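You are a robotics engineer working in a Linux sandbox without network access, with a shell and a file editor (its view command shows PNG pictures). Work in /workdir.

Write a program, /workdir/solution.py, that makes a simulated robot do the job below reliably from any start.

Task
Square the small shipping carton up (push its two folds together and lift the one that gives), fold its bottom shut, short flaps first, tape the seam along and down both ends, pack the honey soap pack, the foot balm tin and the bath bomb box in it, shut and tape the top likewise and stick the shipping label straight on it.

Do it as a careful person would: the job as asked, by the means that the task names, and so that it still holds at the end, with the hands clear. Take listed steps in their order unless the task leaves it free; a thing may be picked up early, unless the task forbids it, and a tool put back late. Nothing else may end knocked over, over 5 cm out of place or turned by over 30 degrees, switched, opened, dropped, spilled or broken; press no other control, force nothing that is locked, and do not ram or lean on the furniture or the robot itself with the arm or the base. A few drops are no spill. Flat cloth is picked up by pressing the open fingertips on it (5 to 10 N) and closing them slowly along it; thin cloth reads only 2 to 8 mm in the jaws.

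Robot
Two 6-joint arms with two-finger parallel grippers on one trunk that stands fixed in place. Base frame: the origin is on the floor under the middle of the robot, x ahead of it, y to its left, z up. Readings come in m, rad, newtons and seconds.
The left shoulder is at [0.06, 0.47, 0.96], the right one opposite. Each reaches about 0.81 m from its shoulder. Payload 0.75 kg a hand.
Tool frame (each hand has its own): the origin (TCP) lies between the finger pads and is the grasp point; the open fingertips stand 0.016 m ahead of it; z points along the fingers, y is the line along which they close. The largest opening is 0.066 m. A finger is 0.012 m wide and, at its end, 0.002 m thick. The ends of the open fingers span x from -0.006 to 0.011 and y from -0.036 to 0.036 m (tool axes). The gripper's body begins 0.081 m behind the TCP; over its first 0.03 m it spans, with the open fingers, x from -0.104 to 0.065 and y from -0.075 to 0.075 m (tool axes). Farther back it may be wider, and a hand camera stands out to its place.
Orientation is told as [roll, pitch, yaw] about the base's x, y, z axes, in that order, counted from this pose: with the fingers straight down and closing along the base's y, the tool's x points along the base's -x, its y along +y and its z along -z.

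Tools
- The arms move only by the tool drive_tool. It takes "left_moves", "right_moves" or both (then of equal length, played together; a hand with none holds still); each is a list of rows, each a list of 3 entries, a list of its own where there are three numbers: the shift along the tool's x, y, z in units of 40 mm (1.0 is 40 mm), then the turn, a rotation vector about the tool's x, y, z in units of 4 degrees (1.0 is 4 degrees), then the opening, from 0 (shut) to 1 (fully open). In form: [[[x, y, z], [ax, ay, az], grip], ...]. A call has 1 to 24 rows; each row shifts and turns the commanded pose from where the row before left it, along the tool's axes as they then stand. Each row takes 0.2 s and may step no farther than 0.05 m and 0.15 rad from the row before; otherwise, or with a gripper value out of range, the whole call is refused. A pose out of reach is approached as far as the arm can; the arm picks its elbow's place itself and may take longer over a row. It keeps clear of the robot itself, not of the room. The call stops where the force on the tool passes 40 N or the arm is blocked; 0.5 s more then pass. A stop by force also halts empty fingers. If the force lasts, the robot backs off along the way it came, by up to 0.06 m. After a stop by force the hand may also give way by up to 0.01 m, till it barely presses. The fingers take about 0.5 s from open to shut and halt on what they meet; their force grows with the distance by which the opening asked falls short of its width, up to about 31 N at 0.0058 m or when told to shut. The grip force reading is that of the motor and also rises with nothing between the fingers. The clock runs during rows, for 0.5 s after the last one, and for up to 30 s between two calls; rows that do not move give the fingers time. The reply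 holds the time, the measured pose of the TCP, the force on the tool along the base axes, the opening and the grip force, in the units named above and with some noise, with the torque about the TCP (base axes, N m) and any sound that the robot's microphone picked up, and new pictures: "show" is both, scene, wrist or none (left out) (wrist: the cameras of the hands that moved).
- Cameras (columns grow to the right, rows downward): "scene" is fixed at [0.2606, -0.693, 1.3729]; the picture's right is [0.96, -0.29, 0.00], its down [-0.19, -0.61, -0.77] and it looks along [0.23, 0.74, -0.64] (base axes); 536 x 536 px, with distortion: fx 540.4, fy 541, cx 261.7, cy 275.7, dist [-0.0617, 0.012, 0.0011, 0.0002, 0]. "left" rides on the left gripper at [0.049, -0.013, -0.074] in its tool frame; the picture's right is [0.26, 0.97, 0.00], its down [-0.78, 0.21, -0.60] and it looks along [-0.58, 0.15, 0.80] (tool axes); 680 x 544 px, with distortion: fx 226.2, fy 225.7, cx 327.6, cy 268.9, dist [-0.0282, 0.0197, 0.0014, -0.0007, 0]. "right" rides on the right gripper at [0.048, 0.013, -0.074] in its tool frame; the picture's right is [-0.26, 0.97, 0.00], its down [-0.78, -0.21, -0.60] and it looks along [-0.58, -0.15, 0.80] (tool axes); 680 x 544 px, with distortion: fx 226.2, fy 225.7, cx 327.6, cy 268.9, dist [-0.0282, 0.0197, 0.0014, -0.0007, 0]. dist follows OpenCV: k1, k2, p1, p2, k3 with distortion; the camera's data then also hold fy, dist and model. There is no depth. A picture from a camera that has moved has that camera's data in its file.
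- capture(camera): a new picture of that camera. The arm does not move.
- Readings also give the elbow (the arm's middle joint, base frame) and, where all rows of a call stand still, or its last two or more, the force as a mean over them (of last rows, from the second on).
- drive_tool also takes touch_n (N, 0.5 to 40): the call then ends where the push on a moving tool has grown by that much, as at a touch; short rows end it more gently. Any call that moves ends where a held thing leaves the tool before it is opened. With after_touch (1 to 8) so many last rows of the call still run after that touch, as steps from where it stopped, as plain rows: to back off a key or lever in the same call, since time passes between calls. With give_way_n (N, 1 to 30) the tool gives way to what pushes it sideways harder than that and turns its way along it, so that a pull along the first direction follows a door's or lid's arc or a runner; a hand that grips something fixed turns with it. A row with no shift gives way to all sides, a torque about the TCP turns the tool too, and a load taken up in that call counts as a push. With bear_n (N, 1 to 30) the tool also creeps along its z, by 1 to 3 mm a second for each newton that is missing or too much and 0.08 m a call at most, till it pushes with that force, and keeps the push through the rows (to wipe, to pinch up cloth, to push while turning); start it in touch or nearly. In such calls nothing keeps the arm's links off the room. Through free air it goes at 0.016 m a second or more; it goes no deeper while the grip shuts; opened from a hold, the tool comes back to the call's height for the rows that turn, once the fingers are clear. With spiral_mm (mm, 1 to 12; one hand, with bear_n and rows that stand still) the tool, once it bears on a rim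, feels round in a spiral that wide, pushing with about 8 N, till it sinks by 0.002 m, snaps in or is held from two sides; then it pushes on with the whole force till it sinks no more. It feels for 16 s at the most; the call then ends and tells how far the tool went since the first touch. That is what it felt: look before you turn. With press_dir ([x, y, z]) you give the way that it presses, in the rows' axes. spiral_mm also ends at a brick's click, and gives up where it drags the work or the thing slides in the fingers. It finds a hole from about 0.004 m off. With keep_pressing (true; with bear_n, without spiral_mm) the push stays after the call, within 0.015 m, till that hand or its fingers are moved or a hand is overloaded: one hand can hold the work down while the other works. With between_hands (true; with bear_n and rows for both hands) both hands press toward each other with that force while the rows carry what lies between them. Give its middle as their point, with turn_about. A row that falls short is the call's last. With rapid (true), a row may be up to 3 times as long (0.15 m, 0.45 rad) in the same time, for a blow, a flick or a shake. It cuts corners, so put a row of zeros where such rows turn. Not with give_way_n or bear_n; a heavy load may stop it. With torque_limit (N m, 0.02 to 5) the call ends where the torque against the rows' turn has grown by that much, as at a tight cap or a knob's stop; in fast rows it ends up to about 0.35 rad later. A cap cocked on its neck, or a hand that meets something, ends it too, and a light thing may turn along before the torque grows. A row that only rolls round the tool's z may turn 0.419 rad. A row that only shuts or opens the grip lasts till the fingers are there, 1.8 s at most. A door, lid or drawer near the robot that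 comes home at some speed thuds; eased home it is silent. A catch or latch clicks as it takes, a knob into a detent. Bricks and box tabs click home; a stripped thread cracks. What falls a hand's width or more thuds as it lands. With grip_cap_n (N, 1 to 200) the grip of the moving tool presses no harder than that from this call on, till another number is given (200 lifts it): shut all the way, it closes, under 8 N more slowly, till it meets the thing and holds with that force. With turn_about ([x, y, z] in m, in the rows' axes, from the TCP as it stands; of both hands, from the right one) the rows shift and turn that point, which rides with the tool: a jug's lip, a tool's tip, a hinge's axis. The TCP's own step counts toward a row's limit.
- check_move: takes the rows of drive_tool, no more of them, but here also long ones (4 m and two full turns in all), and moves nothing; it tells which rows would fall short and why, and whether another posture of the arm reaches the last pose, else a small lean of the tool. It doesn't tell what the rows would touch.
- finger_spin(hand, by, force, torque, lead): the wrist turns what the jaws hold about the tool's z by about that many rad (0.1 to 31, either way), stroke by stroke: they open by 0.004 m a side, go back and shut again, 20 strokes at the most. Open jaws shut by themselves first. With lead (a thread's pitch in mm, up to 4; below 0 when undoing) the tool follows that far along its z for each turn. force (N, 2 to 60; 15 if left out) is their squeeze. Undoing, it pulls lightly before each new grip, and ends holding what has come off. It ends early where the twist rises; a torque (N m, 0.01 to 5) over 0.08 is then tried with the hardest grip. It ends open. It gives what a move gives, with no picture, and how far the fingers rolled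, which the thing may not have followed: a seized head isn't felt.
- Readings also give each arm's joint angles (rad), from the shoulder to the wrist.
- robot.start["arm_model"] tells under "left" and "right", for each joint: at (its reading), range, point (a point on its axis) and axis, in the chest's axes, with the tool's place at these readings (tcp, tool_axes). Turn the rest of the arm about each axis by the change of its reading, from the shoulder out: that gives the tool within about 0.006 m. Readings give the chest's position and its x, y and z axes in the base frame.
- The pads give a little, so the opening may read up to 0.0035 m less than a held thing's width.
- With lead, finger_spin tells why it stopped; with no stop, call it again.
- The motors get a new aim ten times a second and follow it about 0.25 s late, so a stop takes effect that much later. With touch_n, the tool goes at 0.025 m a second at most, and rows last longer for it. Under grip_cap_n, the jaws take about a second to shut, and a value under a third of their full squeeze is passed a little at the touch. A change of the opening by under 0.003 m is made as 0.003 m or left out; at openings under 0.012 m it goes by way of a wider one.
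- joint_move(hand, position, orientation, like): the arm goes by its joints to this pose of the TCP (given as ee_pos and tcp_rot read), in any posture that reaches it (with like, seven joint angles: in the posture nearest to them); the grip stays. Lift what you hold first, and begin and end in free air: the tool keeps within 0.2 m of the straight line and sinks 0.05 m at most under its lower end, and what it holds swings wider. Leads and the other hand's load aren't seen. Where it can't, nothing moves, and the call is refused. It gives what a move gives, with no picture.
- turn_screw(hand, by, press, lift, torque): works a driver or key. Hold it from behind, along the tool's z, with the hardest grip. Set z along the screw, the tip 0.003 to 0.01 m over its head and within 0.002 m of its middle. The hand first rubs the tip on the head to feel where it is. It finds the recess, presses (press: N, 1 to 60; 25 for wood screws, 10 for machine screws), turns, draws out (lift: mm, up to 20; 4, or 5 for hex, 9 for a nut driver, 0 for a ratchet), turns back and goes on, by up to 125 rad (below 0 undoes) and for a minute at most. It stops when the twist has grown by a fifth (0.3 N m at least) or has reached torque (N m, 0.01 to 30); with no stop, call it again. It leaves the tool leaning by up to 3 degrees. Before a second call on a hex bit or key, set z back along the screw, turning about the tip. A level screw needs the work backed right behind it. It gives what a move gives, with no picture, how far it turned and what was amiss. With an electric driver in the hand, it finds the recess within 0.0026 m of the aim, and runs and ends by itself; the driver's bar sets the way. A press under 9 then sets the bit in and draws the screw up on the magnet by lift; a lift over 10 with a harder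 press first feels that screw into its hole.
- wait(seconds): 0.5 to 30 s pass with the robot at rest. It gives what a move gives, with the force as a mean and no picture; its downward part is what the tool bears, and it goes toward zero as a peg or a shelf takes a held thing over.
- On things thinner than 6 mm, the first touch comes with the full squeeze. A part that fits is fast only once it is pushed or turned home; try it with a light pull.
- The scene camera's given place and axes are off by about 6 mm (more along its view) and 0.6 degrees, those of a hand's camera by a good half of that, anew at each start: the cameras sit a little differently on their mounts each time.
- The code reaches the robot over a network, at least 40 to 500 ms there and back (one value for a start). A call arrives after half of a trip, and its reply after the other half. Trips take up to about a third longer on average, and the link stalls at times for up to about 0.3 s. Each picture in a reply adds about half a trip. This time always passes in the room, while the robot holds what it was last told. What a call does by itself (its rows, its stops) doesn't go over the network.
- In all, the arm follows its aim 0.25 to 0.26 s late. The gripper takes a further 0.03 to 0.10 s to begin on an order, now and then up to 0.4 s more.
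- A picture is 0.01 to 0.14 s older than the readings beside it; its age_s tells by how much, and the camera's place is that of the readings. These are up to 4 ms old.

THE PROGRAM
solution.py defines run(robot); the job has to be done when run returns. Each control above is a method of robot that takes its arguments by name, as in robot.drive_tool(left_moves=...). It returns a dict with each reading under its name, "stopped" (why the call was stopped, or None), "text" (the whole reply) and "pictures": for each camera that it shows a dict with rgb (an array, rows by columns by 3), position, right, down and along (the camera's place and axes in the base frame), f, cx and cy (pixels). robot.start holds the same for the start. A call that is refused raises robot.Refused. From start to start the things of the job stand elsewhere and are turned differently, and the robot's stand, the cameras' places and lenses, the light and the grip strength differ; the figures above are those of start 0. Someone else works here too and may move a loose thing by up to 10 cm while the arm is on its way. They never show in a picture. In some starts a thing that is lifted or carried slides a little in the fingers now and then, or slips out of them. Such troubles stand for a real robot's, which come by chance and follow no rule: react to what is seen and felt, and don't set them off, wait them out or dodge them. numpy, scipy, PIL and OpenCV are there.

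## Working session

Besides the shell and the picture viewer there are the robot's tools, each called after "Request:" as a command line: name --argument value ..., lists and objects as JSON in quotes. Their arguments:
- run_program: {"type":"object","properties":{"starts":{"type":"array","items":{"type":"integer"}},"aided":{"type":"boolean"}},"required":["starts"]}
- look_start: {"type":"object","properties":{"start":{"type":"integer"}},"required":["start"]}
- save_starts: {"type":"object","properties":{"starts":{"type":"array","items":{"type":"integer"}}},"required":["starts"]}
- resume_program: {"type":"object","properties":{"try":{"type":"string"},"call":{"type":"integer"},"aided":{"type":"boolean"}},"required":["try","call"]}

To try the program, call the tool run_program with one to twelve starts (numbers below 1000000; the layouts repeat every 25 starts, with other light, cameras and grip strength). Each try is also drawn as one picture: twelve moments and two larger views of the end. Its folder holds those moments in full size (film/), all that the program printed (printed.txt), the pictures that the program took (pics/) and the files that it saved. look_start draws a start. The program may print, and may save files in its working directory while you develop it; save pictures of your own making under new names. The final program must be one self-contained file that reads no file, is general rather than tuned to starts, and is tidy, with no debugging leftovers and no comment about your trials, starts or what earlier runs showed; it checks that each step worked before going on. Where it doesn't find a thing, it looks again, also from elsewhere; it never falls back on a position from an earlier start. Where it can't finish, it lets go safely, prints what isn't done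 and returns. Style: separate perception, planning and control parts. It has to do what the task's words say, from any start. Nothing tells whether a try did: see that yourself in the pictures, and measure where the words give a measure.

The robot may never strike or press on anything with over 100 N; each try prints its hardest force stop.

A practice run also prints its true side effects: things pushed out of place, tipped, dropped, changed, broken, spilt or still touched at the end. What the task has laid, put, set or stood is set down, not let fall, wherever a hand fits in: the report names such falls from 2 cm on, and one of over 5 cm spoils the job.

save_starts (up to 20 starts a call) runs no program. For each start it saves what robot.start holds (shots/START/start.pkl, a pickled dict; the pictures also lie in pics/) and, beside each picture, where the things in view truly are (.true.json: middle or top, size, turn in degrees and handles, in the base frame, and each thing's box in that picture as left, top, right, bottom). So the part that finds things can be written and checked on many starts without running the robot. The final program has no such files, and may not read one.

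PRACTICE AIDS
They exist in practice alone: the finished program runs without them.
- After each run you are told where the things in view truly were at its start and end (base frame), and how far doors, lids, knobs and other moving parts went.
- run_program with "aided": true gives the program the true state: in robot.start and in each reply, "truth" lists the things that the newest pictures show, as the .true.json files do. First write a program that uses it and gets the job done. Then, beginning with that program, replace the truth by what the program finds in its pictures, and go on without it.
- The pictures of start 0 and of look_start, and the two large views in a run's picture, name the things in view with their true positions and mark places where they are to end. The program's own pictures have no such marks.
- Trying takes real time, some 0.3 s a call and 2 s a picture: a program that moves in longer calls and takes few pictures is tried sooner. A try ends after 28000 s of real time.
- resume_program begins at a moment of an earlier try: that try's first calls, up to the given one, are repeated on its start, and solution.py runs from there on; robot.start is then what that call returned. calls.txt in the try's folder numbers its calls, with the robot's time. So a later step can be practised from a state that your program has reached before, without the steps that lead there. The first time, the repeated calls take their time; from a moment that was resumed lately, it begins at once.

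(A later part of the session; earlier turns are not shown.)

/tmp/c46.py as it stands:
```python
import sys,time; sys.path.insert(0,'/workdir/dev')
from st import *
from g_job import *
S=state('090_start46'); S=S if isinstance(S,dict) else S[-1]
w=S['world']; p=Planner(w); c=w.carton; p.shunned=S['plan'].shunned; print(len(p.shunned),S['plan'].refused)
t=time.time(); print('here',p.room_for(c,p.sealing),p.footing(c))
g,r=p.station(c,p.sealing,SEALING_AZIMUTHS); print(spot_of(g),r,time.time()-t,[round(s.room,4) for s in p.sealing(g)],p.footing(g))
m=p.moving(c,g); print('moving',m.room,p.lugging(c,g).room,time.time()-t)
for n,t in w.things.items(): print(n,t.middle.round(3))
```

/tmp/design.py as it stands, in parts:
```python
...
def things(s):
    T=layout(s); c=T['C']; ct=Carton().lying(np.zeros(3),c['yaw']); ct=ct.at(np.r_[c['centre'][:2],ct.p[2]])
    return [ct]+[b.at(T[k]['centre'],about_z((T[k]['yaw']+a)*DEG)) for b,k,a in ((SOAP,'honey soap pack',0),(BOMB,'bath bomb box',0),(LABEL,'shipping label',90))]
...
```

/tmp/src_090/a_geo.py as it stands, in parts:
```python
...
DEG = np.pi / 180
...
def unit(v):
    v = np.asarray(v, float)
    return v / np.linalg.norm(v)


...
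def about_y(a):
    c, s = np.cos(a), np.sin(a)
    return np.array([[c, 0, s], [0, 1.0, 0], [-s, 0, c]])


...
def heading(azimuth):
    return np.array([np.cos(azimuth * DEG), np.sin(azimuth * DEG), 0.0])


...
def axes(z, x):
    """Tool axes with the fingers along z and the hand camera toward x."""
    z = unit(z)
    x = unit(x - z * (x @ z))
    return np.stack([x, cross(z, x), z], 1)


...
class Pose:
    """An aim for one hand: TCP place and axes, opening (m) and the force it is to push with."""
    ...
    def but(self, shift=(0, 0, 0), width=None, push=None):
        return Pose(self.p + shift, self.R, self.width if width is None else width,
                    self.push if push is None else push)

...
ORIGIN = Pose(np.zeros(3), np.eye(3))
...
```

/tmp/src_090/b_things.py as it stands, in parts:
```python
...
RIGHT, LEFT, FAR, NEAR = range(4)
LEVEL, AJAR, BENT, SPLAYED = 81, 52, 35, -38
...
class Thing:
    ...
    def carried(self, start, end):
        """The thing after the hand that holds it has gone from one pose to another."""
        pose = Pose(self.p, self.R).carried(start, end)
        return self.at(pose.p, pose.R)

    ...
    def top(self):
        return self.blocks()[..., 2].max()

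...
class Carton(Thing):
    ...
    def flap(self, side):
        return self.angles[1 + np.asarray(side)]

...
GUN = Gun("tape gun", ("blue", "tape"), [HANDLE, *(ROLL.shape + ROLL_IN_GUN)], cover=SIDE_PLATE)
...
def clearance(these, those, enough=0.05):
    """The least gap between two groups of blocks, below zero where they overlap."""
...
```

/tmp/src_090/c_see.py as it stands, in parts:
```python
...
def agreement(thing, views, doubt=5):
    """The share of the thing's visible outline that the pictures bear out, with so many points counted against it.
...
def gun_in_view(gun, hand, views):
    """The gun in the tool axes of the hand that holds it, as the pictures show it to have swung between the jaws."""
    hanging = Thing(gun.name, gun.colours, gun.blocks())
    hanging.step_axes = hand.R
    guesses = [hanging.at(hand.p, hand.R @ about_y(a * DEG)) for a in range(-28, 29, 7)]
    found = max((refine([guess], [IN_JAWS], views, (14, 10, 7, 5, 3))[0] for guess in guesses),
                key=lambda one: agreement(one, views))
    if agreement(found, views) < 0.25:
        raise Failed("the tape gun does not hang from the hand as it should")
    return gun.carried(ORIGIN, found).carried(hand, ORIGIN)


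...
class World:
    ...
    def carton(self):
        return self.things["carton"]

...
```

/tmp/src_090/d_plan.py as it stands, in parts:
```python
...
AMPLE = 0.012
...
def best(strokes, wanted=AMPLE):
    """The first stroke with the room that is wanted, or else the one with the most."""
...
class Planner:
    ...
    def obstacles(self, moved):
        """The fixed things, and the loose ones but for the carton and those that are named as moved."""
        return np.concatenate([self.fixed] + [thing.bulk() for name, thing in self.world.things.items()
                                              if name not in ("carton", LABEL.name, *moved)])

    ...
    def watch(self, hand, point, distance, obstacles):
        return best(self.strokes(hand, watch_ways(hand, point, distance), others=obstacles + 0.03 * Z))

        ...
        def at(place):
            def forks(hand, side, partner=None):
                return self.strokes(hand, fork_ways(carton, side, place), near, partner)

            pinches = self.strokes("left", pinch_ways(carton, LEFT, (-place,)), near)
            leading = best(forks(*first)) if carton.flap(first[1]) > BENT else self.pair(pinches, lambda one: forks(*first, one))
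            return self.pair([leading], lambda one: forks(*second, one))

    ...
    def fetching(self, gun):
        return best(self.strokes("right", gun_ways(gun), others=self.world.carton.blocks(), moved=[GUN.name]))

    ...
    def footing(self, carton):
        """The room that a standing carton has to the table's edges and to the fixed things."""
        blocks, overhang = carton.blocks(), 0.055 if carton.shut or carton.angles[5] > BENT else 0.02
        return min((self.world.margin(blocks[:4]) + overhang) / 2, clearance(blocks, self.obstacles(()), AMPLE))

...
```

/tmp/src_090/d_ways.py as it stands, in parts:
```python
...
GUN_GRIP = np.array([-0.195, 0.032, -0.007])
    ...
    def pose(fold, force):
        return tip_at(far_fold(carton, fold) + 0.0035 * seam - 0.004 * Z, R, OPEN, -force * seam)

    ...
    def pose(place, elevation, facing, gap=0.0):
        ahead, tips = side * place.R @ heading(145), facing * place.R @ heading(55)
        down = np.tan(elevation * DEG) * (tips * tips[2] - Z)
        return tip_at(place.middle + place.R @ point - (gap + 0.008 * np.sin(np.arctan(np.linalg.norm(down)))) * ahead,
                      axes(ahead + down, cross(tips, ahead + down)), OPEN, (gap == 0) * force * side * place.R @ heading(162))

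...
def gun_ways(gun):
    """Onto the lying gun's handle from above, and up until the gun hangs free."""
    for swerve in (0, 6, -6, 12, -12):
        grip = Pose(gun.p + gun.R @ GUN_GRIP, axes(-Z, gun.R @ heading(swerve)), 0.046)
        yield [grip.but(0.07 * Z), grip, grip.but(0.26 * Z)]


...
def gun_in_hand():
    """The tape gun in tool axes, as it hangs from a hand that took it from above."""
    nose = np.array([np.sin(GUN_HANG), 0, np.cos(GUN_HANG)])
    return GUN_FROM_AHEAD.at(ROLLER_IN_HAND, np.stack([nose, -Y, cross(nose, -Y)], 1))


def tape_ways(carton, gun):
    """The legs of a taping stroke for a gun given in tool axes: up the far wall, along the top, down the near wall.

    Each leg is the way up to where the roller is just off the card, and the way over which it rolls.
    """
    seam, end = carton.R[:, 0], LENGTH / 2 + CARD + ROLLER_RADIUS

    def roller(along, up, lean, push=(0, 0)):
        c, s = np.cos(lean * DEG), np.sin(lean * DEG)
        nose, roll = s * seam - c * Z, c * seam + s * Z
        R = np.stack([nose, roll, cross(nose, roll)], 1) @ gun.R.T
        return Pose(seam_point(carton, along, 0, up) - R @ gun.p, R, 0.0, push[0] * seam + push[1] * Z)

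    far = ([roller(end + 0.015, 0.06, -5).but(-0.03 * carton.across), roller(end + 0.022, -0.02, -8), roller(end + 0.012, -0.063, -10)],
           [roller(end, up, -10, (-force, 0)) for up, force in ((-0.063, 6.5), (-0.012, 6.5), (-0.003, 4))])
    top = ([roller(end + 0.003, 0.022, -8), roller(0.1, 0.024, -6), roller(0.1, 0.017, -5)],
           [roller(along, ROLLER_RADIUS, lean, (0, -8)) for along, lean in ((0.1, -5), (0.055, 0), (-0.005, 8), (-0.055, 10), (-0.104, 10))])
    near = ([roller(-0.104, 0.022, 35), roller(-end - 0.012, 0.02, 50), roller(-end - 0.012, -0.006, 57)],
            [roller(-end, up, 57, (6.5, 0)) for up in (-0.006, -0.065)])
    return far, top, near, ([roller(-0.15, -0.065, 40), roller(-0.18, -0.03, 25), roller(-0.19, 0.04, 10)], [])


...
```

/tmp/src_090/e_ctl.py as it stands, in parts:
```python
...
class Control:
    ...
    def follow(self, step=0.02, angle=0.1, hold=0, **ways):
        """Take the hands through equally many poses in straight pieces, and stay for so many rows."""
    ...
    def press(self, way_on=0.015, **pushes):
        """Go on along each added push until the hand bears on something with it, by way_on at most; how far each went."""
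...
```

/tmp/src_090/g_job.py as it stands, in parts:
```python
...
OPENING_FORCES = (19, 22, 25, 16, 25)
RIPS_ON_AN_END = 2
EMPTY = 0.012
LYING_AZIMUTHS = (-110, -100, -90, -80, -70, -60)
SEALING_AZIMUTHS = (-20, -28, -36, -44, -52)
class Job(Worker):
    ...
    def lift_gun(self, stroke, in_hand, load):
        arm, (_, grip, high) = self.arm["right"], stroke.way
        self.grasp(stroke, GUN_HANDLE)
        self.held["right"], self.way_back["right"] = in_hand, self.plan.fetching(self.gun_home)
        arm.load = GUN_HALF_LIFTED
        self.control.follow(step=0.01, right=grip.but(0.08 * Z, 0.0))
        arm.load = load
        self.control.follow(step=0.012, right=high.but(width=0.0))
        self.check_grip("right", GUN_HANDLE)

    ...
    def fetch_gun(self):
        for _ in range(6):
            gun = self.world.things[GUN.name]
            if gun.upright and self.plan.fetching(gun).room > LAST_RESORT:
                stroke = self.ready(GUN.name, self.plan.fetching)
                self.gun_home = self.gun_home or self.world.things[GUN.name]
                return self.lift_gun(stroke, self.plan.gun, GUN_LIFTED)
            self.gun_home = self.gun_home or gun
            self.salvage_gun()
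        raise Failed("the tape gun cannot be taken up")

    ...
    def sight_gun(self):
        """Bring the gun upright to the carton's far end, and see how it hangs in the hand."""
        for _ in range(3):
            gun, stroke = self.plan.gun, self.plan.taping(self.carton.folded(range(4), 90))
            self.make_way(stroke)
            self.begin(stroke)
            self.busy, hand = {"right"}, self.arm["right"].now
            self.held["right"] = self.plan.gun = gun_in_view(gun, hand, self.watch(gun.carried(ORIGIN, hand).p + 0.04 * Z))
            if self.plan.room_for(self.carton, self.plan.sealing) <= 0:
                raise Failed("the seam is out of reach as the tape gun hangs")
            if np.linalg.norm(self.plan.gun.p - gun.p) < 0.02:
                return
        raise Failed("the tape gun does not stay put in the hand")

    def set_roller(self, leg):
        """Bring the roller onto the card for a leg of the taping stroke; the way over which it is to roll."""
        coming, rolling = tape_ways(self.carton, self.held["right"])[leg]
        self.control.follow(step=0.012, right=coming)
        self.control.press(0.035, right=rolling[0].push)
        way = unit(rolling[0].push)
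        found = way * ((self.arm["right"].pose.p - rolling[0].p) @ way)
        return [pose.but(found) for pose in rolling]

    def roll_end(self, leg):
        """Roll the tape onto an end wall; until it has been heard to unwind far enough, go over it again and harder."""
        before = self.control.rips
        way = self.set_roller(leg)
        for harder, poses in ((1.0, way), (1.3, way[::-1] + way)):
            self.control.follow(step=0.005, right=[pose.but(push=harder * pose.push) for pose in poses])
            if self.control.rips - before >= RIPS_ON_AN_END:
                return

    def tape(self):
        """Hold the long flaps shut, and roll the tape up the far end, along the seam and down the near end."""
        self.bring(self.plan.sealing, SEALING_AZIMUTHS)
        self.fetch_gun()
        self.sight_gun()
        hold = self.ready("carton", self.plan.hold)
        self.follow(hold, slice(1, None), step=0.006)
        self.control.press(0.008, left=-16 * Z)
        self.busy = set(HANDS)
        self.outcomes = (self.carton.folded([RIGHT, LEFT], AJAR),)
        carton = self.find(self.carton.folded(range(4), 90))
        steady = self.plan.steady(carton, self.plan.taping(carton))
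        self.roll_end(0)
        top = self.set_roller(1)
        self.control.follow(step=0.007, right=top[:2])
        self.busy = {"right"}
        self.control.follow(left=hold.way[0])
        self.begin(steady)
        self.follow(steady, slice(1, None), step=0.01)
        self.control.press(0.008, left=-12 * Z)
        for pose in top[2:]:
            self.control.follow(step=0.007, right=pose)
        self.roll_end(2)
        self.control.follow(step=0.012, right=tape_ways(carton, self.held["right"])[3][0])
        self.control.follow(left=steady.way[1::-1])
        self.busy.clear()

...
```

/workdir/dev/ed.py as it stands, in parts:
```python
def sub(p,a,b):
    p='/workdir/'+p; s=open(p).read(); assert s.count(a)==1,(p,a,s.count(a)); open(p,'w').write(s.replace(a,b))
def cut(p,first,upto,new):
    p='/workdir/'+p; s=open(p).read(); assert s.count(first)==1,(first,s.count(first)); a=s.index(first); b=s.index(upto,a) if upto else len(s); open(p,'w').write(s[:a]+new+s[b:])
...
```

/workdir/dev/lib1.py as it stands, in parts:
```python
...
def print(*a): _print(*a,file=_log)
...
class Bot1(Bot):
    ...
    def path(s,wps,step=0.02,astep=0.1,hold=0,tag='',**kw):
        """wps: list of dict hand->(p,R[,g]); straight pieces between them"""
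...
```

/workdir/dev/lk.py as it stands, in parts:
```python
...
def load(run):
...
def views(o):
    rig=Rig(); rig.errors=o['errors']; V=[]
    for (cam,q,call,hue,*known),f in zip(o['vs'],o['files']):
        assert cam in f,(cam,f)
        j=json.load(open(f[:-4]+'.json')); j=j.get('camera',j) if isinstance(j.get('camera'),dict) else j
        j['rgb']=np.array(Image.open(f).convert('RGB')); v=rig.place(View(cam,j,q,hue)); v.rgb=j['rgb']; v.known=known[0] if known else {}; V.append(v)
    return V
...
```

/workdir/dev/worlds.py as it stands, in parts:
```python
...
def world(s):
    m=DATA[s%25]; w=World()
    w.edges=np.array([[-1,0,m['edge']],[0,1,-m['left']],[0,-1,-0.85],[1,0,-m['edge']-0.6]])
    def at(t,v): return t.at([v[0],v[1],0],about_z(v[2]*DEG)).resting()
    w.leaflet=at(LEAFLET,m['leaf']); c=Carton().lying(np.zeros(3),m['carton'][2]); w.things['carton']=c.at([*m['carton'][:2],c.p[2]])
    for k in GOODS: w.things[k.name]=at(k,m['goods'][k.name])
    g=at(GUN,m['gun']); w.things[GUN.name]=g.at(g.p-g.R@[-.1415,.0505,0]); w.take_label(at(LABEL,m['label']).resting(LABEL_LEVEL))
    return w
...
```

View /tmp/a.png

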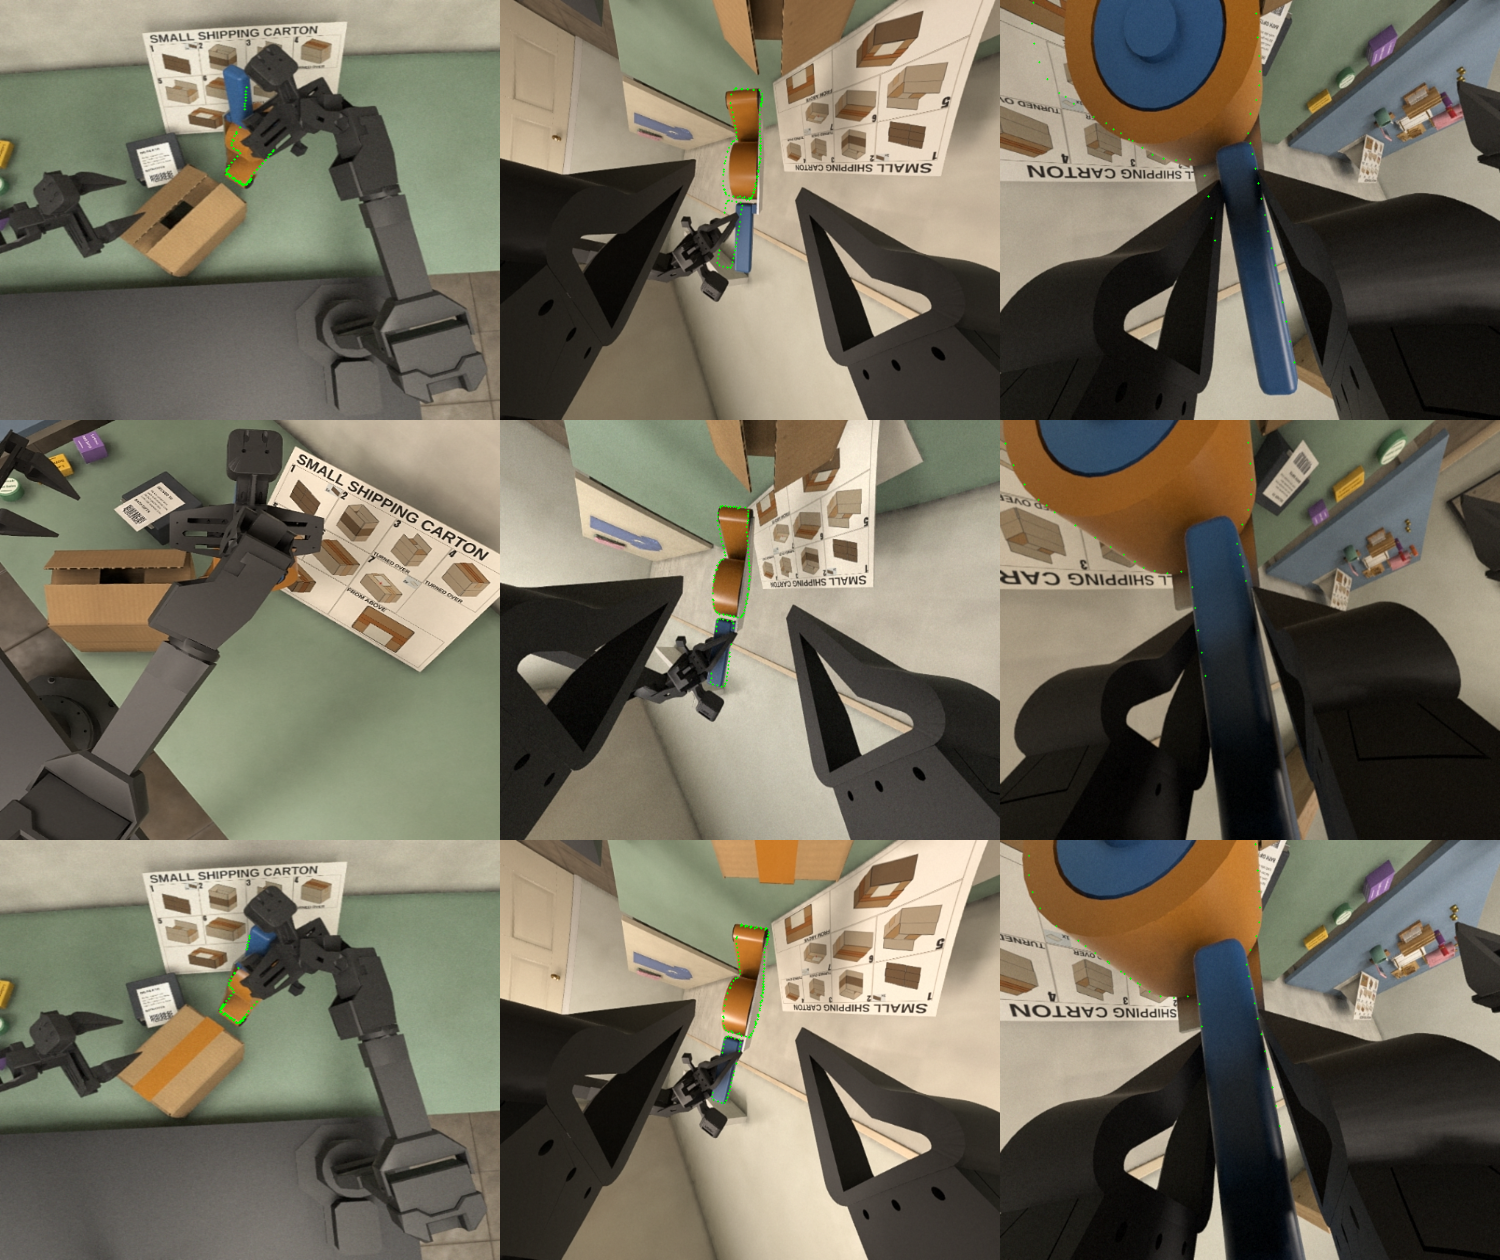

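```bash
cd /workdir && export OMP_NUM_THREADS=1 && PYTHONPATH=dev:$PYTHONPATH python3 - <<'E'
from ed import *
cut('src/g_job.py','    def roll_end(self, leg):','    def tape(self):','''    def roll(self, way, step):
        """Roll along a way; if the roller has caught on the carton's edge, set it on again a little farther along."""
        self.control.follow(step=step, right=way)
        if np.linalg.norm(self.arm["right"].lag) > CAUGHT:
            off, on = (0.018 * unit(one) for one in (-way[0].push, way[-1].p - way[0].p))
            free = way[0].but(off, push=(0, 0, 0))
            self.control.follow(step=step, right=[free, free.but(on), way[0].but(on), way[-1]])

    def roll_end(self, leg):
        """Roll the tape onto an end wall; unless it is heard to unwind far enough, go over it again and harder."""
        before = self.control.rips
        way = self.set_roller(leg)
        self.roll(way, 0.005)
        if self.control.rips - before < RIPS_ON_AN_END:
            ahead = unit(way[0].push)
            way = [pose.but(max(0.0, -self.arm["right"].lag @ ahead) * ahead, push=1.3 * pose.push) for pose in way]
            self.control.follow(step=0.005, right=way[::-1])
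            self.roll(way, 0.005)

''')
sub('src/g_job.py','        self.control.follow(step=0.007, right=top[:2])\n','        self.roll(top[:2], 0.007)\n')
sub('src/g_job.py','RIPS_ON_AN_END = 2\n','RIPS_ON_AN_END = 2\nCAUGHT = 0.022\n')
sub('src/g_job.py','self.control.press(0.035, right','self.control.press(0.04, right')
sub('src/d_ways.py','roller(0.1, 0.024, -6), roller(0.1, 0.017, -5)]','roller(0.097, 0.024, -6), roller(0.097, 0.017, -5)]')
sub('src/d_ways.py','((0.1, -5), (0.055, 0)','((0.097, -5), (0.055, 0)')
sub('src/d_ways.py','roller(-end - 0.012, -0.006, 57)]','roller(-end - 0.012, -0.01, 57)]')
sub('src/d_ways.py','for up in (-0.006, -0.065)','for up in (-0.01, -0.065)')
sub('src/d_ways.py','''    for swerve in (0, 6, -6, 12, -12):
        grip = Pose(gun.p + gun.R @ GUN_GRIP, axes(-Z, gun.R @ heading(swerve)), 0.046)
        yield [grip.but(0.07 * Z), grip, grip.but(0.26 * Z)]''','''    for back, swerve in itertools.product((0.0, 0.04, 0.08), (0, 6, -6, 12, -12)):
        grip = Pose(gun.p + gun.R @ GUN_GRIP, axes(-Z, gun.R @ heading(swerve)), 0.046)
        yield [grip.but(0.07 * Z), grip, grip.but(0.26 * Z - back * gun.R[:, 0])]''')
sub('src/g_job.py','''        self.held["right"], self.way_back["right"] = in_hand, self.plan.fetching(self.gun_home)
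''','''        home = self.plan.fetching(self.gun_home)
        self.held["right"], self.way_back["right"] = in_hand, home if home.room > 0 else stroke
''')
sub('src/g_job.py','''                self.gun_home = self.gun_home or self.world.things[GUN.name]
                return''','''                if self.gun_home is None or self.plan.fetching(self.gun_home).room <= 0:
                    self.gun_home = self.world.things[GUN.name]
                return''')
sub('src/d_plan.py','''        """The room that a standing carton has to the table's edges and to the fixed things."""
        blocks, overhang = carton.blocks(), 0.055 if carton.shut or carton.angles[5] > BENT else 0.02
        return min((self.world.margin(blocks[:4]) + overhang) / 2, clearance(blocks, self.obstacles(()), AMPLE))''',
'''        """The room that a standing carton has to the table's edges and to the fixed things. Once it is stiff, a corner may overhang."""
        blocks, stiff = carton.blocks(), carton.shut or carton.angles[5] > BENT or min(carton.flap([FAR, NEAR])) > LEVEL
        margin = self.world.margin(blocks[:4])
        return min(max((margin + 0.055) / 2, (margin + 0.075) / 8) if stiff else (margin + 0.02) / 2,
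                   clearance(blocks, self.obstacles(()), AMPLE))''')
sub('src/c_see.py','''as the pictures show it to have swung between the jaws."""''','''as the pictures show it to have swung or slid between the jaws."""''')
sub('src/c_see.py','''    guesses = [hanging.at(hand.p, hand.R @ about_y(a * DEG)) for a in range(-28, 29, 7)]
''','''    guesses = [hanging.at(hand.p + hand.R @ slide, hand.R @ about_y(a * DEG))
               for slide in (0 * Z, 0.012 * (Z - X), 0.022 * (Z - X)) for a in range(-28, 29, 7)]
''')
E
grep -n "def shut" -A4 src/b_things.py; grep -n "^LEVEL\|^BENT\|^AJAR\|LEVEL," src/*.py
cat > /tmp/giv2.py <<'E'
import sys,time; sys.path.insert(0,'/workdir/dev')
from lk import *
for run in ('090_start48','090_start33','090_start26','090_start43'):
  for o in [o for o in load(run) if o['name']=='gun_in_view'][:3]:
    V=views(o); gun,hand=o['args']; T=o['truth']['blue tape gun']; t=time.time()
    r=gun_in_view(gun,hand,V); g=r.carried(ORIGIN,hand)
    print(run,o['call'],(o['result'].p*1e3).round(),(r.p*1e3).round(),'hang %.0f'%np.degrees(np.arctan2(r.R[0,0],r.R[2,0])),'grip',((r.p+r.R@GUN_GRIP)*1e3).round(),'err',((g.p+g.R@[-.1415,.0505,0]-T['centre'])*1e3).round(),'agree %.2f'%agreement(g,V),'%.0fs'%(time.time()-t))
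E
python3 /tmp/giv2.py; python3 /tmp/c46.py | head -4
```

```text
152:    def shut(self):
153-        return self.angles[1:5].min() > BENT
154-
155-    @property
156-    def across(self):
src/b_things.py:11:LEVEL, AJAR, BENT, SPLAYED = 81, 52, 35, -38
090_start48 864 [143.  32. 139.] [147.  32. 134.] hang 53 grip [-13.   0.  23.] err [ 4. -5. -3.] agree 0.58 8s
090_start48 968 [142.  32. 142.] [142.  32. 142.] hang 41 grip [ 8. -0.  1.] err [ 5. -3. -3.] agree 0.58 8s
090_start48 1633 [146.  32. 141.] [147.  32. 141.] hang 43 grip [ 9. -0.  3.] err [ 4. -3. -3.] agree 0.56 6s
090_start33 664 [152.  31. 129.] [152.  31. 129.] hang 46 grip [ 6. -1. -1.] err [ 4. -3. -2.] agree 0.47 8s
090_start26 555 [171.  32. 103.] [171.  32. 103.] hang 57 grip [ 3. -0.  3.] err [ 6. -3. -4.] agree 0.61 8s
090_start26 566 [171.  34. 103.] [171.  33. 103.] hang 57 grip [3. 1. 3.] err [ 6. -2. -2.] agree 0.57 8s
090_start26 1074 [180.  34.  83.] [180.  34.  83.] hang 64 grip [1. 2. 4.] err [ 3. -2. -3.] agree 0.57 7s
090_start43 721 [143.  31. 139.] [143.  31. 139.] hang 42 grip [ 6. -1.  0.] err [ 1. -0. -2.] agree 0.59 8s
090_start43 1262 [144.  31. 141.] [144.  31. 141.] hang 42 grip [ 8. -1.  1.] err [-1. -2. -2.] agree 0.60 7s
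0 []
here -0.28696981292238544 0.012
[  0.48  -0.11 -44.  ] 0.007674323773783363 4.396925449371338 [0.012, 0.012, np.float64(0.0077), 0.012] 0.011473283789443709
moving 0.010364035037324526 0.010364035037324526 4.6558732986450195
```

```bash
cd /workdir && export OMP_NUM_THREADS=1 && PYTHONPATH=dev:$PYTHONPATH python3 - <<'E'
from ed import *
sub('src/g_job.py','''            self.held["right"] = self.plan.gun = gun_in_view(gun, hand, self.watch(gun.carried(ORIGIN, hand).p + 0.04 * Z))
''','''            seen = gun_in_view(gun_in_hand(), hand, self.watch(gun.carried(ORIGIN, hand).p + 0.04 * Z))
            slid = max(0.0, -(seen.p + seen.R @ GUN_GRIP) @ seen.R[:, 2] - 0.005)
            self.held["right"] = self.plan.gun = seen
            self.way_back["right"] = best([self.plan.fetching(self.gun_home.at(self.gun_home.p + slid * Z)), self.way_back["right"]], 1e-4)
''')
sub('src/g_job.py','if np.linalg.norm(self.plan.gun.p - gun.p) < 0.02:','if np.linalg.norm(seen.p - gun.p) < 0.02:')
E
grep -n "locate(\|confirm(\|shows_inside(\|untaped(\|short_flap_angle(" src/c_see.py; cat dev/tr.py; sed -n 1,14p src/a_geo.py; cat dev/mock.py | head -60; sed -n 1,80p runs/090_start48/log.txt | grep -v "^    " | cut -c1-140 | sed -n 18,80p
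```

```text
344:def locate(guesses, views):
362:def confirm(thing, views):
368:def short_flap_angle(carton, side, views):
400:def shows_inside(carton, good, views):
426:def untaped(carton, views):
"""truth helpers for the new src"""
import sys,pickle,json,glob,time; sys.path.insert(0,'/workdir/src'); sys.path.insert(0,'/workdir/dev')
import numpy as np
np.set_printoptions(precision=3,suppress=True,linewidth=200)
def truth(lst): return {t['name'].replace('small shipping carton','C'):t for t in lst or []}
def overlay(view,things,rgb=None,k=1):
    import cv2
    from c_see import Outline
    im=(view.rgb if rgb is None else rgb).copy()
    im=cv2.resize(im,None,fx=k,fy=k)
    for t in things:
        for u in Outline(view,t,t.blocks(),0.004).pixels: cv2.circle(im,tuple(np.round((u+0.5)*k-0.5).astype(int).tolist()),0 if k<1.5 else 1,(255,0,0),-1)
    return im
def sheet(ims,cols,w=450,path='/tmp/a.png'):
    import cv2
    from PIL import Image
    ims=[cv2.resize(i,(w,int(i.shape[0]*w/i.shape[1])),interpolation=cv2.INTER_AREA) for i in ims]; h=max(i.shape[0] for i in ims)
    W=np.zeros((h*((len(ims)+cols-1)//cols),w*cols,3),np.uint8)
    for n,i in enumerate(ims): W[h*(n//cols):h*(n//cols)+i.shape[0],w*(n%cols):w*(n%cols+1)]=i
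    Image.fromarray(W).save(path)
import contextlib
import copy
import itertools
import re

import cv2
import numpy as np
from scipy.spatial import ConvexHull
from scipy.spatial.transform import Rotation

# ======================================================================
# Geometry and arm kinematics
# ======================================================================

"""kinematic stand-in for the robot: no physics, start pictures only"""
import sys,pickle; sys.path.insert(0,'/workdir/dev')
from tr import *
from e_ctl import *
class Mock:
    class Refused(Exception): pass
    def __init__(s,start):
        s.start=pickle.load(open(f'/workdir/shots/{start%25}/start.pkl','rb')); s.t=0; s.calls=0; s.pics=0
        s.q={h:np.delete(s.start[h+'_joint angles'],2) for h in HANDS}; s.w={h:OPEN for h in HANDS}; s.L={h:Linkage(h) for h in HANDS}
        s.cmd={h:s.L[h].forward(s.q[h]) for h in HANDS}; s.control=None
    def reply(s):
        r={'stopped':None,'text':'','time':s.t}; s.calls+=1
        for h in HANDS:
            q=s.control.arm[h].aim if s.control else s.q[h]
            r[h+'_joint angles']=np.insert(q,2,0).tolist(); r[h+'_grip_width']=s.w[h]; r[h+'_ft_force']=[0,0,0]; r[h+'_grasp_force']=0
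        return r
    def drive_tool(s,**k):
        n={len(k[h+'_moves']) for h in HANDS if h+'_moves' in k}; assert len(n)==1 and 1<=min(n)<=24,n
        for h in HANDS:
            for sh,tw,g in k.get(h+'_moves',[]):
                assert np.linalg.norm(sh)*0.04<=0.05 and np.linalg.norm(tw)*4*DEG<=0.15 and 0<=g<=1
                c=s.cmd[h]; s.cmd[h]=c=Pose(c.p+c.R@np.array(sh)*0.04,c.R@turn(np.array(tw)*4*DEG)); s.w[h]=g*OPEN
                q=s.L[h].nearest(c,s.q[h])
                if q is None: print('   mock: command out of reach',h,c.p)
                else: s.q[h]=q
        s.t+=0.2*min(n)+0.8; return s.reply()
    def joint_move(s,hand,position,orientation,like):
        s.q[hand]=np.delete(like,2); s.cmd[hand]=s.L[hand].forward(s.q[hand]); s.t+=2.5; return s.reply()
    def wait(s,seconds): s.t+=seconds; return s.reply()
    def capture(s,camera): s.pics+=1; return {'pictures':s.start['pictures']}
  ready for take #121 right room 12 to [370 50 763] -144
  locate #136 t194 bath bomb [370 50 761] -144 err[2 -2 -0] yaw 36.0 tilt 0 agree 0.87 0s
  confirm #144 t202 bath bomb [369 51 761] -144 err[1 -1 -0] yaw 36.0 tilt 0 agree 0.68 0s
  ready for take #146 left room 12 to [395 325 763] 157
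  locate #163 t228 bath bomb [396 324 761] 157 err[1 -1 0] yaw 67.0 tilt 0 agree 0.92 0s
== 2 square the carton up #163 t228 cpu25
  confirm #169 t264 carton [291 -346 745] az-89.4 [1 0 -0 0 -0] err[1 -2 -1]~1 true fold 2.0 [0 0 ? 0] [0 0 ? 0] yaw -90.0 tilt 0 agree 0.79
  ready for bring #170 right room 8 to [310 -20 745] -89
  locate #185 t288 carton [311 -22 745] az-79.3 [1 0 -0 0 0] err[1 -1 -1]~1 true fold 2.0 [0 0 ? 0] [0 0 ? 0] yaw -80.0 tilt 0 agree 0.91 1s
  confirm #193 t298 carton [311 -23 745] az-79.5 [1 0 -0 0 0] err[1 -2 -1]~1 true fold 2.0 [0 0 ? 0] [0 0 ? 0] yaw -80.0 tilt 0 agree 0.97 0
  ready for bring #196 left room 9 to [330 -32 745] -90
  locate #208 t314 carton [344 -41 745] az-85.2 [1 0 -0 0 1] err[1 -1 -1]~1 true fold 2.0 [0 0 ? 0] [-0 0 ? 0] yaw -85.0 tilt 0 agree 0.93 1
  confirm #215 t323 carton [344 -42 745] az-84.9 [1 0 -0 0 1] err[1 -1 -1]~1 true fold 2.0 [0 0 ? 0] [-0 0 ? 0] yaw -85.0 tilt 0 agree 0.94 
  ready for bring #216 right room 6 to [335 -37 745] -90
  locate #228 t337 carton [328 -30 746] az-88.0 [2 1 0 1 0] err[1 -1 -1]~1 true fold 2.0 [0 0 ? 0] [-0 0 ? 0] yaw -88.0 tilt 0 agree 0.97 1s
  confirm #237 t349 carton [328 -30 746] az-87.9 [1 1 0 1 0] err[2 -1 -1]~1 true fold 2.0 [0 0 ? 0] [-0 0 ? 0] yaw -88.0 tilt 0 agree 0.96 0
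  ready for bring #240 right room 10 to [310 -20 746] -88
  locate #254 t369 carton [307 -20 746] az-88.3 [1 1 0 1 0] err[1 -1 -1]~1 true fold 2.0 [0 0 ? 0] [0 0 ? 0] yaw -89.0 tilt 0 agree 0.93 1s
  confirm #262 t407 carton [308 -20 746] az-88.3 [1 1 0 1 0] err[2 -1 -1]~1 true fold 2.0 [0 0 ? 0] [0 0 ? 0] yaw -89.0 tilt 0 agree 0.96 0s
  ready for bring #265 right room 12 to [310 -20 746] -88
```

```bash
cd /workdir; export OMP_NUM_THREADS=1; cat dev/build.py; echo ------; cat dev/devjob.py; echo ------; cat dev/tr.py; echo -----; cat solution.py; echo ----; cat src/head.txt; wc -l src/*
```

```text
"""src/*.py -> one file"""
import glob,re,sys
parts=[re.sub(r'^from [a-g]_\w+ import \*\n+','',open(f).read()) for f in sorted(glob.glob('/workdir/src/[a-g]_*.py'))]
head=open('/workdir/src/head.txt').read()
open(sys.argv[1] if sys.argv[1:] else '/workdir/solution.py','w').write(head+'\n\n'.join(parts))
------
"""the real Job with logging against the truth, checkpoints and a stop"""
import sys,os,glob,pickle,time,traceback,warnings; warnings.filterwarnings('ignore')
sys.path.insert(0,'/workdir/dev')
from tr import truth
import f_work,g_job,c_see,e_ctl
from g_job import *
_log=open('log.txt','a',buffering=1)
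def log(*a): print(*a,file=_log)
def mm(v): return '['+' '.join('%.0f'%x for x in np.atleast_1d(v)*1e3)+']'
def ints(v): return '['+' '.join('%.0f'%x for x in np.atleast_1d(v))+']'
LIMIT=2400
TRACE=set()
class Limit(BaseException): pass
class Spy:
    where=None
    def __init__(s,robot): s.robot=robot; s.start=robot.start; s.Refused=robot.Refused; s.n=0; s.time=robot.start['time']; s.truth={}; s.last=robot.start
    def __getattr__(s,name):
        def call(**k):
            try: r=getattr(s.robot,name)(**k); s.n+=1
            except s.Refused as e: log('      REFUSED',name,str(e)[:200]); raise
            if 'time' in r: s.time=r['time']; s.last=r
            if s.time-s.start['time']>LIMIT: raise Limit('dev time limit')
            if name=='capture': s.truth.update(truth(r.get('truth')))
            else: s.truth={}
            if r.get('heard'): log('      heard',r['heard'],'#%d'%s.n,s.where(r) if s.where else '')
            if 'out of reach' in r.get('text',''): log('      SHORT',re.findall('.*out of reach.*',r['text']))
            if r.get('stopped'): log('      STOP',r['stopped'][:90],'#%d'%s.n,*(f"{h}{mm(r[h+'_ee_pos'])} F{ints(r[h+'_ft_force'])}" for h in HANDS))
            return r
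        return call
NAMES={'tape gun':'blue tape gun','label':'shipping label'}
def against(thing,T):
    if thing is None: return 'None'
    if thing.name!='carton':
        t=T.get(NAMES.get(thing.name,thing.name)); p=thing.p+(thing.R@[-.1415,.0505,0] if thing.name==GUN.name else 0)
        o=f'{thing.name[:9]} {mm(p)} {azimuth_of(thing.R[:,0]):.0f}'
        return o+(f" err{mm(p-t['centre'])} yaw {t['yaw']} tilt {t['tilt']}" if t else '')
    o=f'carton {mm(thing.middle)} az{thing.azimuth:.1f} {ints(thing.angles[:5])}'
    C=thing.blocks().mean(1); W=[np.array(t['centre']) for k,t in T.items() if k=='C' or k.endswith(' wall')]
    if W:
        E=np.array([C[np.linalg.norm(C[:4]-w,axis=1).argmin()]-w for w in W]); o+=f' err{mm(E.mean(0))}~{np.linalg.norm(E-E.mean(0),axis=1).max()*1e3:.0f}'
        A={}
        for k,t in T.items():
            if k.endswith(' flap'):
                H=[thing.wall(i)[0]+s*HINGE_HEIGHT[i]*thing.R[:,2] for s in (1,-1) for i in range(4)]
                A[int(np.linalg.norm(np.array(H)-t['pivot'],axis=1).argmin())]=t['now']
        g=lambda r:' '.join('%.0f'%A[i] if i in A else '?' for i in r)
        o+=f" true fold {T.get('C left wall',{}).get('now','?')} [{g(range(4))}] [{g(range(4,8))}] yaw {T.get('C',{}).get('yaw','?')} tilt {T.get('C',{}).get('tilt','?')}"
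    return o
class DevControl(Control):
    verbose=False
    def tell(s,tag,hands):
        o=f'    {tag} #{s.robot.n}'
        for h in hands:
            a=s.arm[h]; o+=f' {h[0].upper()}{mm(a.now.p)} lag{mm(a.lag)} a{np.linalg.norm(turn_vector(a.now.R.T@a.pose.R))/DEG:.1f} w{a.width*1e3:.1f} F{ints(a.force)}'
        log(o)
    def follow(s,step=0.02,angle=0.1,hold=0,**ways):
        f=sys._getframe(1)
        while f.f_code.co_name in ('follow','grip','pinch') : f=f.f_back
        name=f.f_code.co_name; e_ctl.ROWS_PER_CALL=2 if name+'/2' in TRACE else 24
        if name in TRACE and all(isinstance(w,list) for w in ways.values()):
            for k,poses in enumerate(zip(*ways.values())):
                super().follow(step,angle,0,**dict(zip(ways,poses))); s.tell(f'  {name}.{k}',ways); s.job.peek()
            return
        super().follow(step,angle,hold,**ways)
        if name=='steer':
            if name in TRACE: s.tell('  steer '+' '.join(ints(s.arm[h].pose.push) for h in ways),ways); s.job.peek()
        elif name not in ('begin','settle','press'): s.tell(f'{name}:{f.f_lineno}',ways)
    def press(s,*a,**k):
        r=super().press(*a,**k); s.tell('press '+' '.join(mm(v) for v in r.values()),k); return r
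class DevJob(Job):
    def __init__(s,robot):
        f_work.Control=DevControl; super().__init__(Spy(robot)); s.spy=s.control.robot
        s.control.job=s
        def where(r):
            if 'right' not in s.held: return ''
            g=s.held['right'].carried(ORIGIN,s.arm['right'].linkage.forward(np.delete(r['right_joint angles'],2)))
            return 'roller'+mm((g.p-seam_point(s.carton))@s.carton.R)
        s.spy.where=where
        def wrap_(mod,name):
            real=getattr(c_see,name)
            def call(*a):
                t0=time.process_time(); r=real(*a); views=a[-1]
                shown=r.carried(ORIGIN,a[1]) if name=='gun_in_view' else r
                log(f'  {name} #{s.spy.n} t{s.spy.time:.0f}',against(shown,s.spy.truth),'' if r is None else f'agree {agreement(shown,views):.2f}',f'{time.process_time()-t0:.0f}s')
                if r is None: log('     expected',against(a[0][0] if name=='locate' else a[0],s.spy.truth))
                with open('looks.pkl','ab') as f: pickle.dump((name,s.spy.n,a[:-1],[(v.camera,v.q,v.call,v.table_hue,v.known) for v in views],s.world.rig.errors,dict(s.spy.truth),r),f)
                return r
            setattr(mod,name,call)
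        wrap_(f_work,'locate'); wrap_(f_work,'confirm'); wrap_(g_job,'confirm'); wrap_(g_job,'gun_in_view')
        def tell(name):
            real=getattr(c_see,name)
            def call(*a): r=real(*a); log(f'  {name} {r:.2f}'); return r
            setattr(g_job,name,call)
        tell('short_flap_angle'); tell('untaped'); tell('shows_inside')
    def learn(s,words,e):
        super().learn(words,e)
        log('!! FAILED' if isinstance(e,Failed) else '!! FAILED '+type(e).__name__,str(e).split('; the comm')[0],' < '.join(f'{x.name}:{x.lineno}' for x in traceback.extract_tb(e.__traceback__)[:0:-1]),f'#{s.spy.n}')
    def peek(s,camera='scene'):
        s.spy.capture(camera=camera); log('        ',against(s.carton,s.spy.truth).split(' err')[-1],*[against(t.carried(ORIGIN,s.arm[h].now),s.spy.truth) for h,t in s.held.items()])
    def set_roller(s,leg):
        r=super().set_roller(leg); log('    roller in hand',mm(s.held['right'].p)); s.peek(); return r
    def look(s,*cameras):
        views=super().look(*cameras)
        for k,v in enumerate(views): v.call=s.spy.n-len(views)+1+k
        return views
    def survey(s):
        super().survey(); T=truth(s.spy.start.get('truth'))
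        for t in s.world.things.values(): log('  ',against(t,T))
        log('   edge %.2f leaflet'%-s.world.margin(np.array([0.0,-0.1,0])),mm(s.world.leaflet.p),'offsets',(s.world.rig.errors[[*range(6),*range(18,24)]]/DEG).round(1),'seal',mm(s.folding_station.middle[:2]),round(s.folding_station.azimuth),'pack',mm(s.packing_station.middle[:2]),round(s.packing_station.azimuth))
    def ready(s,name,planning):
        k=super().ready(name,planning); log(f'  ready for {sys._getframe(1).f_code.co_name} #{s.spy.n} {k.hand} room {k.room*1e3:.0f}',(f'to {mm(k.places[-1].middle)} {azimuth_of(k.places[-1].R[:,0]):.0f}' if k.places else '')); s.save(s.k); return k
    def find(s,*g):
        r=super().find(*g); s.save(s.k); return r
    def save(s,k):
        state={n:v for n,v in vars(s).items() if n not in ('control','spy','views')}
        with open('state.pkl','ab') as f: pickle.dump((s.spy.n,s.spy.time,s.spy.last['right_ee_pos'],s.spy.last['left_ee_pos'],k,state),f)
    def restore(s):
        st=s.spy.start
        for name in sorted(glob.glob('/workdir/runs/*/state.pkl'),reverse=True):
            hit=None
            with open(name,'rb') as f:
                while True:
                    try: n,t,r,l,k,state=pickle.load(f)
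                    except Exception: break
                    if -0.06<st['time']-t<8 and np.allclose(r,st['right_ee_pos'],atol=1e-3) and np.allclose(l,st['left_ee_pos'],atol=1e-3): hit=n,k,state
            if hit:
                n,k,state=hit; vars(s).update(state); s.control.arm=s.arm; s.spy.n=n; gun=getattr(s.plan,'gun',None); s.plan=Planner(s.world); s.plan.gun=gun or s.plan.gun
                if 'gun_stroke' in state: s.world.things['feeder']=s.world.feeder; k+=(k>6)+(k>11)+(k>12); s.gun_home=s.world.things[GUN.name] if s.held else None; s.way_back['right']=s.gun_stroke and s.plan.fetching(s.world.things[GUN.name])
                log('restored',name,n,k); return k
        raise RuntimeError('no checkpoint')
def go(robot,stop=None,tries=2,job=DevJob,limit=2400,trace=()):
    global LIMIT; LIMIT=limit; g_job.ATTEMPTS=tries; TRACE.update(trace)
    j=job(robot); first=j.restore() if robot.start['time']>0 else 0; words=''
    try:
        for k,(words,step) in list(enumerate(j.steps()))[first:]:
            j.k=k
            if k: j.save(k)
            if k==stop: break
            log(f'== {k} {words} #{j.spy.n} t{j.spy.time:.0f} cpu{time.process_time():.0f}')
            if not j.attempt(words,step): print('gave up at',words); break
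        log(f'== end #{j.spy.n} t{j.spy.time:.0f} cpu{time.process_time():.0f}')
    except (Exception,Limit): log(traceback.format_exc()); print('crash at',words)
------
"""truth helpers for the new src"""
import sys,pickle,json,glob,time; sys.path.insert(0,'/workdir/src'); sys.path.insert(0,'/workdir/dev')
import numpy as np
np.set_printoptions(precision=3,suppress=True,linewidth=200)
def truth(lst): return {t['name'].replace('small shipping carton','C'):t for t in lst or []}
def overlay(view,things,rgb=None,k=1):
    import cv2
    from c_see import Outline
    im=(view.rgb if rgb is None else rgb).copy()
    im=cv2.resize(im,None,fx=k,fy=k)
    for t in things:
        for u in Outline(view,t,t.blocks(),0.004).pixels: cv2.circle(im,tuple(np.round((u+0.5)*k-0.5).astype(int).tolist()),0 if k<1.5 else 1,(255,0,0),-1)
    return im
def sheet(ims,cols,w=450,path='/tmp/a.png'):
    import cv2
    from PIL import Image
    ims=[cv2.resize(i,(w,int(i.shape[0]*w/i.shape[1])),interpolation=cv2.INTER_AREA) for i in ims]; h=max(i.shape[0] for i in ims)
    W=np.zeros((h*((len(ims)+cols-1)//cols),w*cols,3),np.uint8)
    for n,i in enumerate(ims): W[h*(n//cols):h*(n//cols)+i.shape[0],w*(n%cols):w*(n%cols+1)]=i
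    Image.fromarray(W).save(path)
-----
import os,sys
os.environ['OMP_NUM_THREADS']=os.environ['OPENBLAS_NUM_THREADS']='1'
sys.path.insert(0,'/workdir/dev')
import devjob
def run(robot): devjob.go(robot,tries=4,limit=2600)
----
"""Square up a shipping carton, tape its bottom, pack it, tape its top and label it, with two soft arms.

The file runs from the general to the particular: geometry, models of the things, perception,
planning, control, and last the steps of the job.
"""
      0 src/__pycache__
    171 src/a_geo.py
    287 src/b_things.py
    512 src/c_see.py
    461 src/d_plan.py
    377 src/d_ways.py
    231 src/e_ctl.py
    298 src/f_work.py
    440 src/g_job.py
      5 src/head.txt
   2782 totalwc: src/__pycache__: Is a directory
```

```bash
cd /workdir; export OMP_NUM_THREADS=1; time timeout 300 python3 dev/dry.py 8 21 Q 2>&1 | tail -30
```

```text
8 OK cpu 57 sim 1338 S(44,-2,-46) P(42,5,-60) 
21 OK cpu 59 sim 1330 S(46,-2,-85) P(46,8,-63) 
real	0m59.878s
user	1m55.232s
sys	0m0.293s
```

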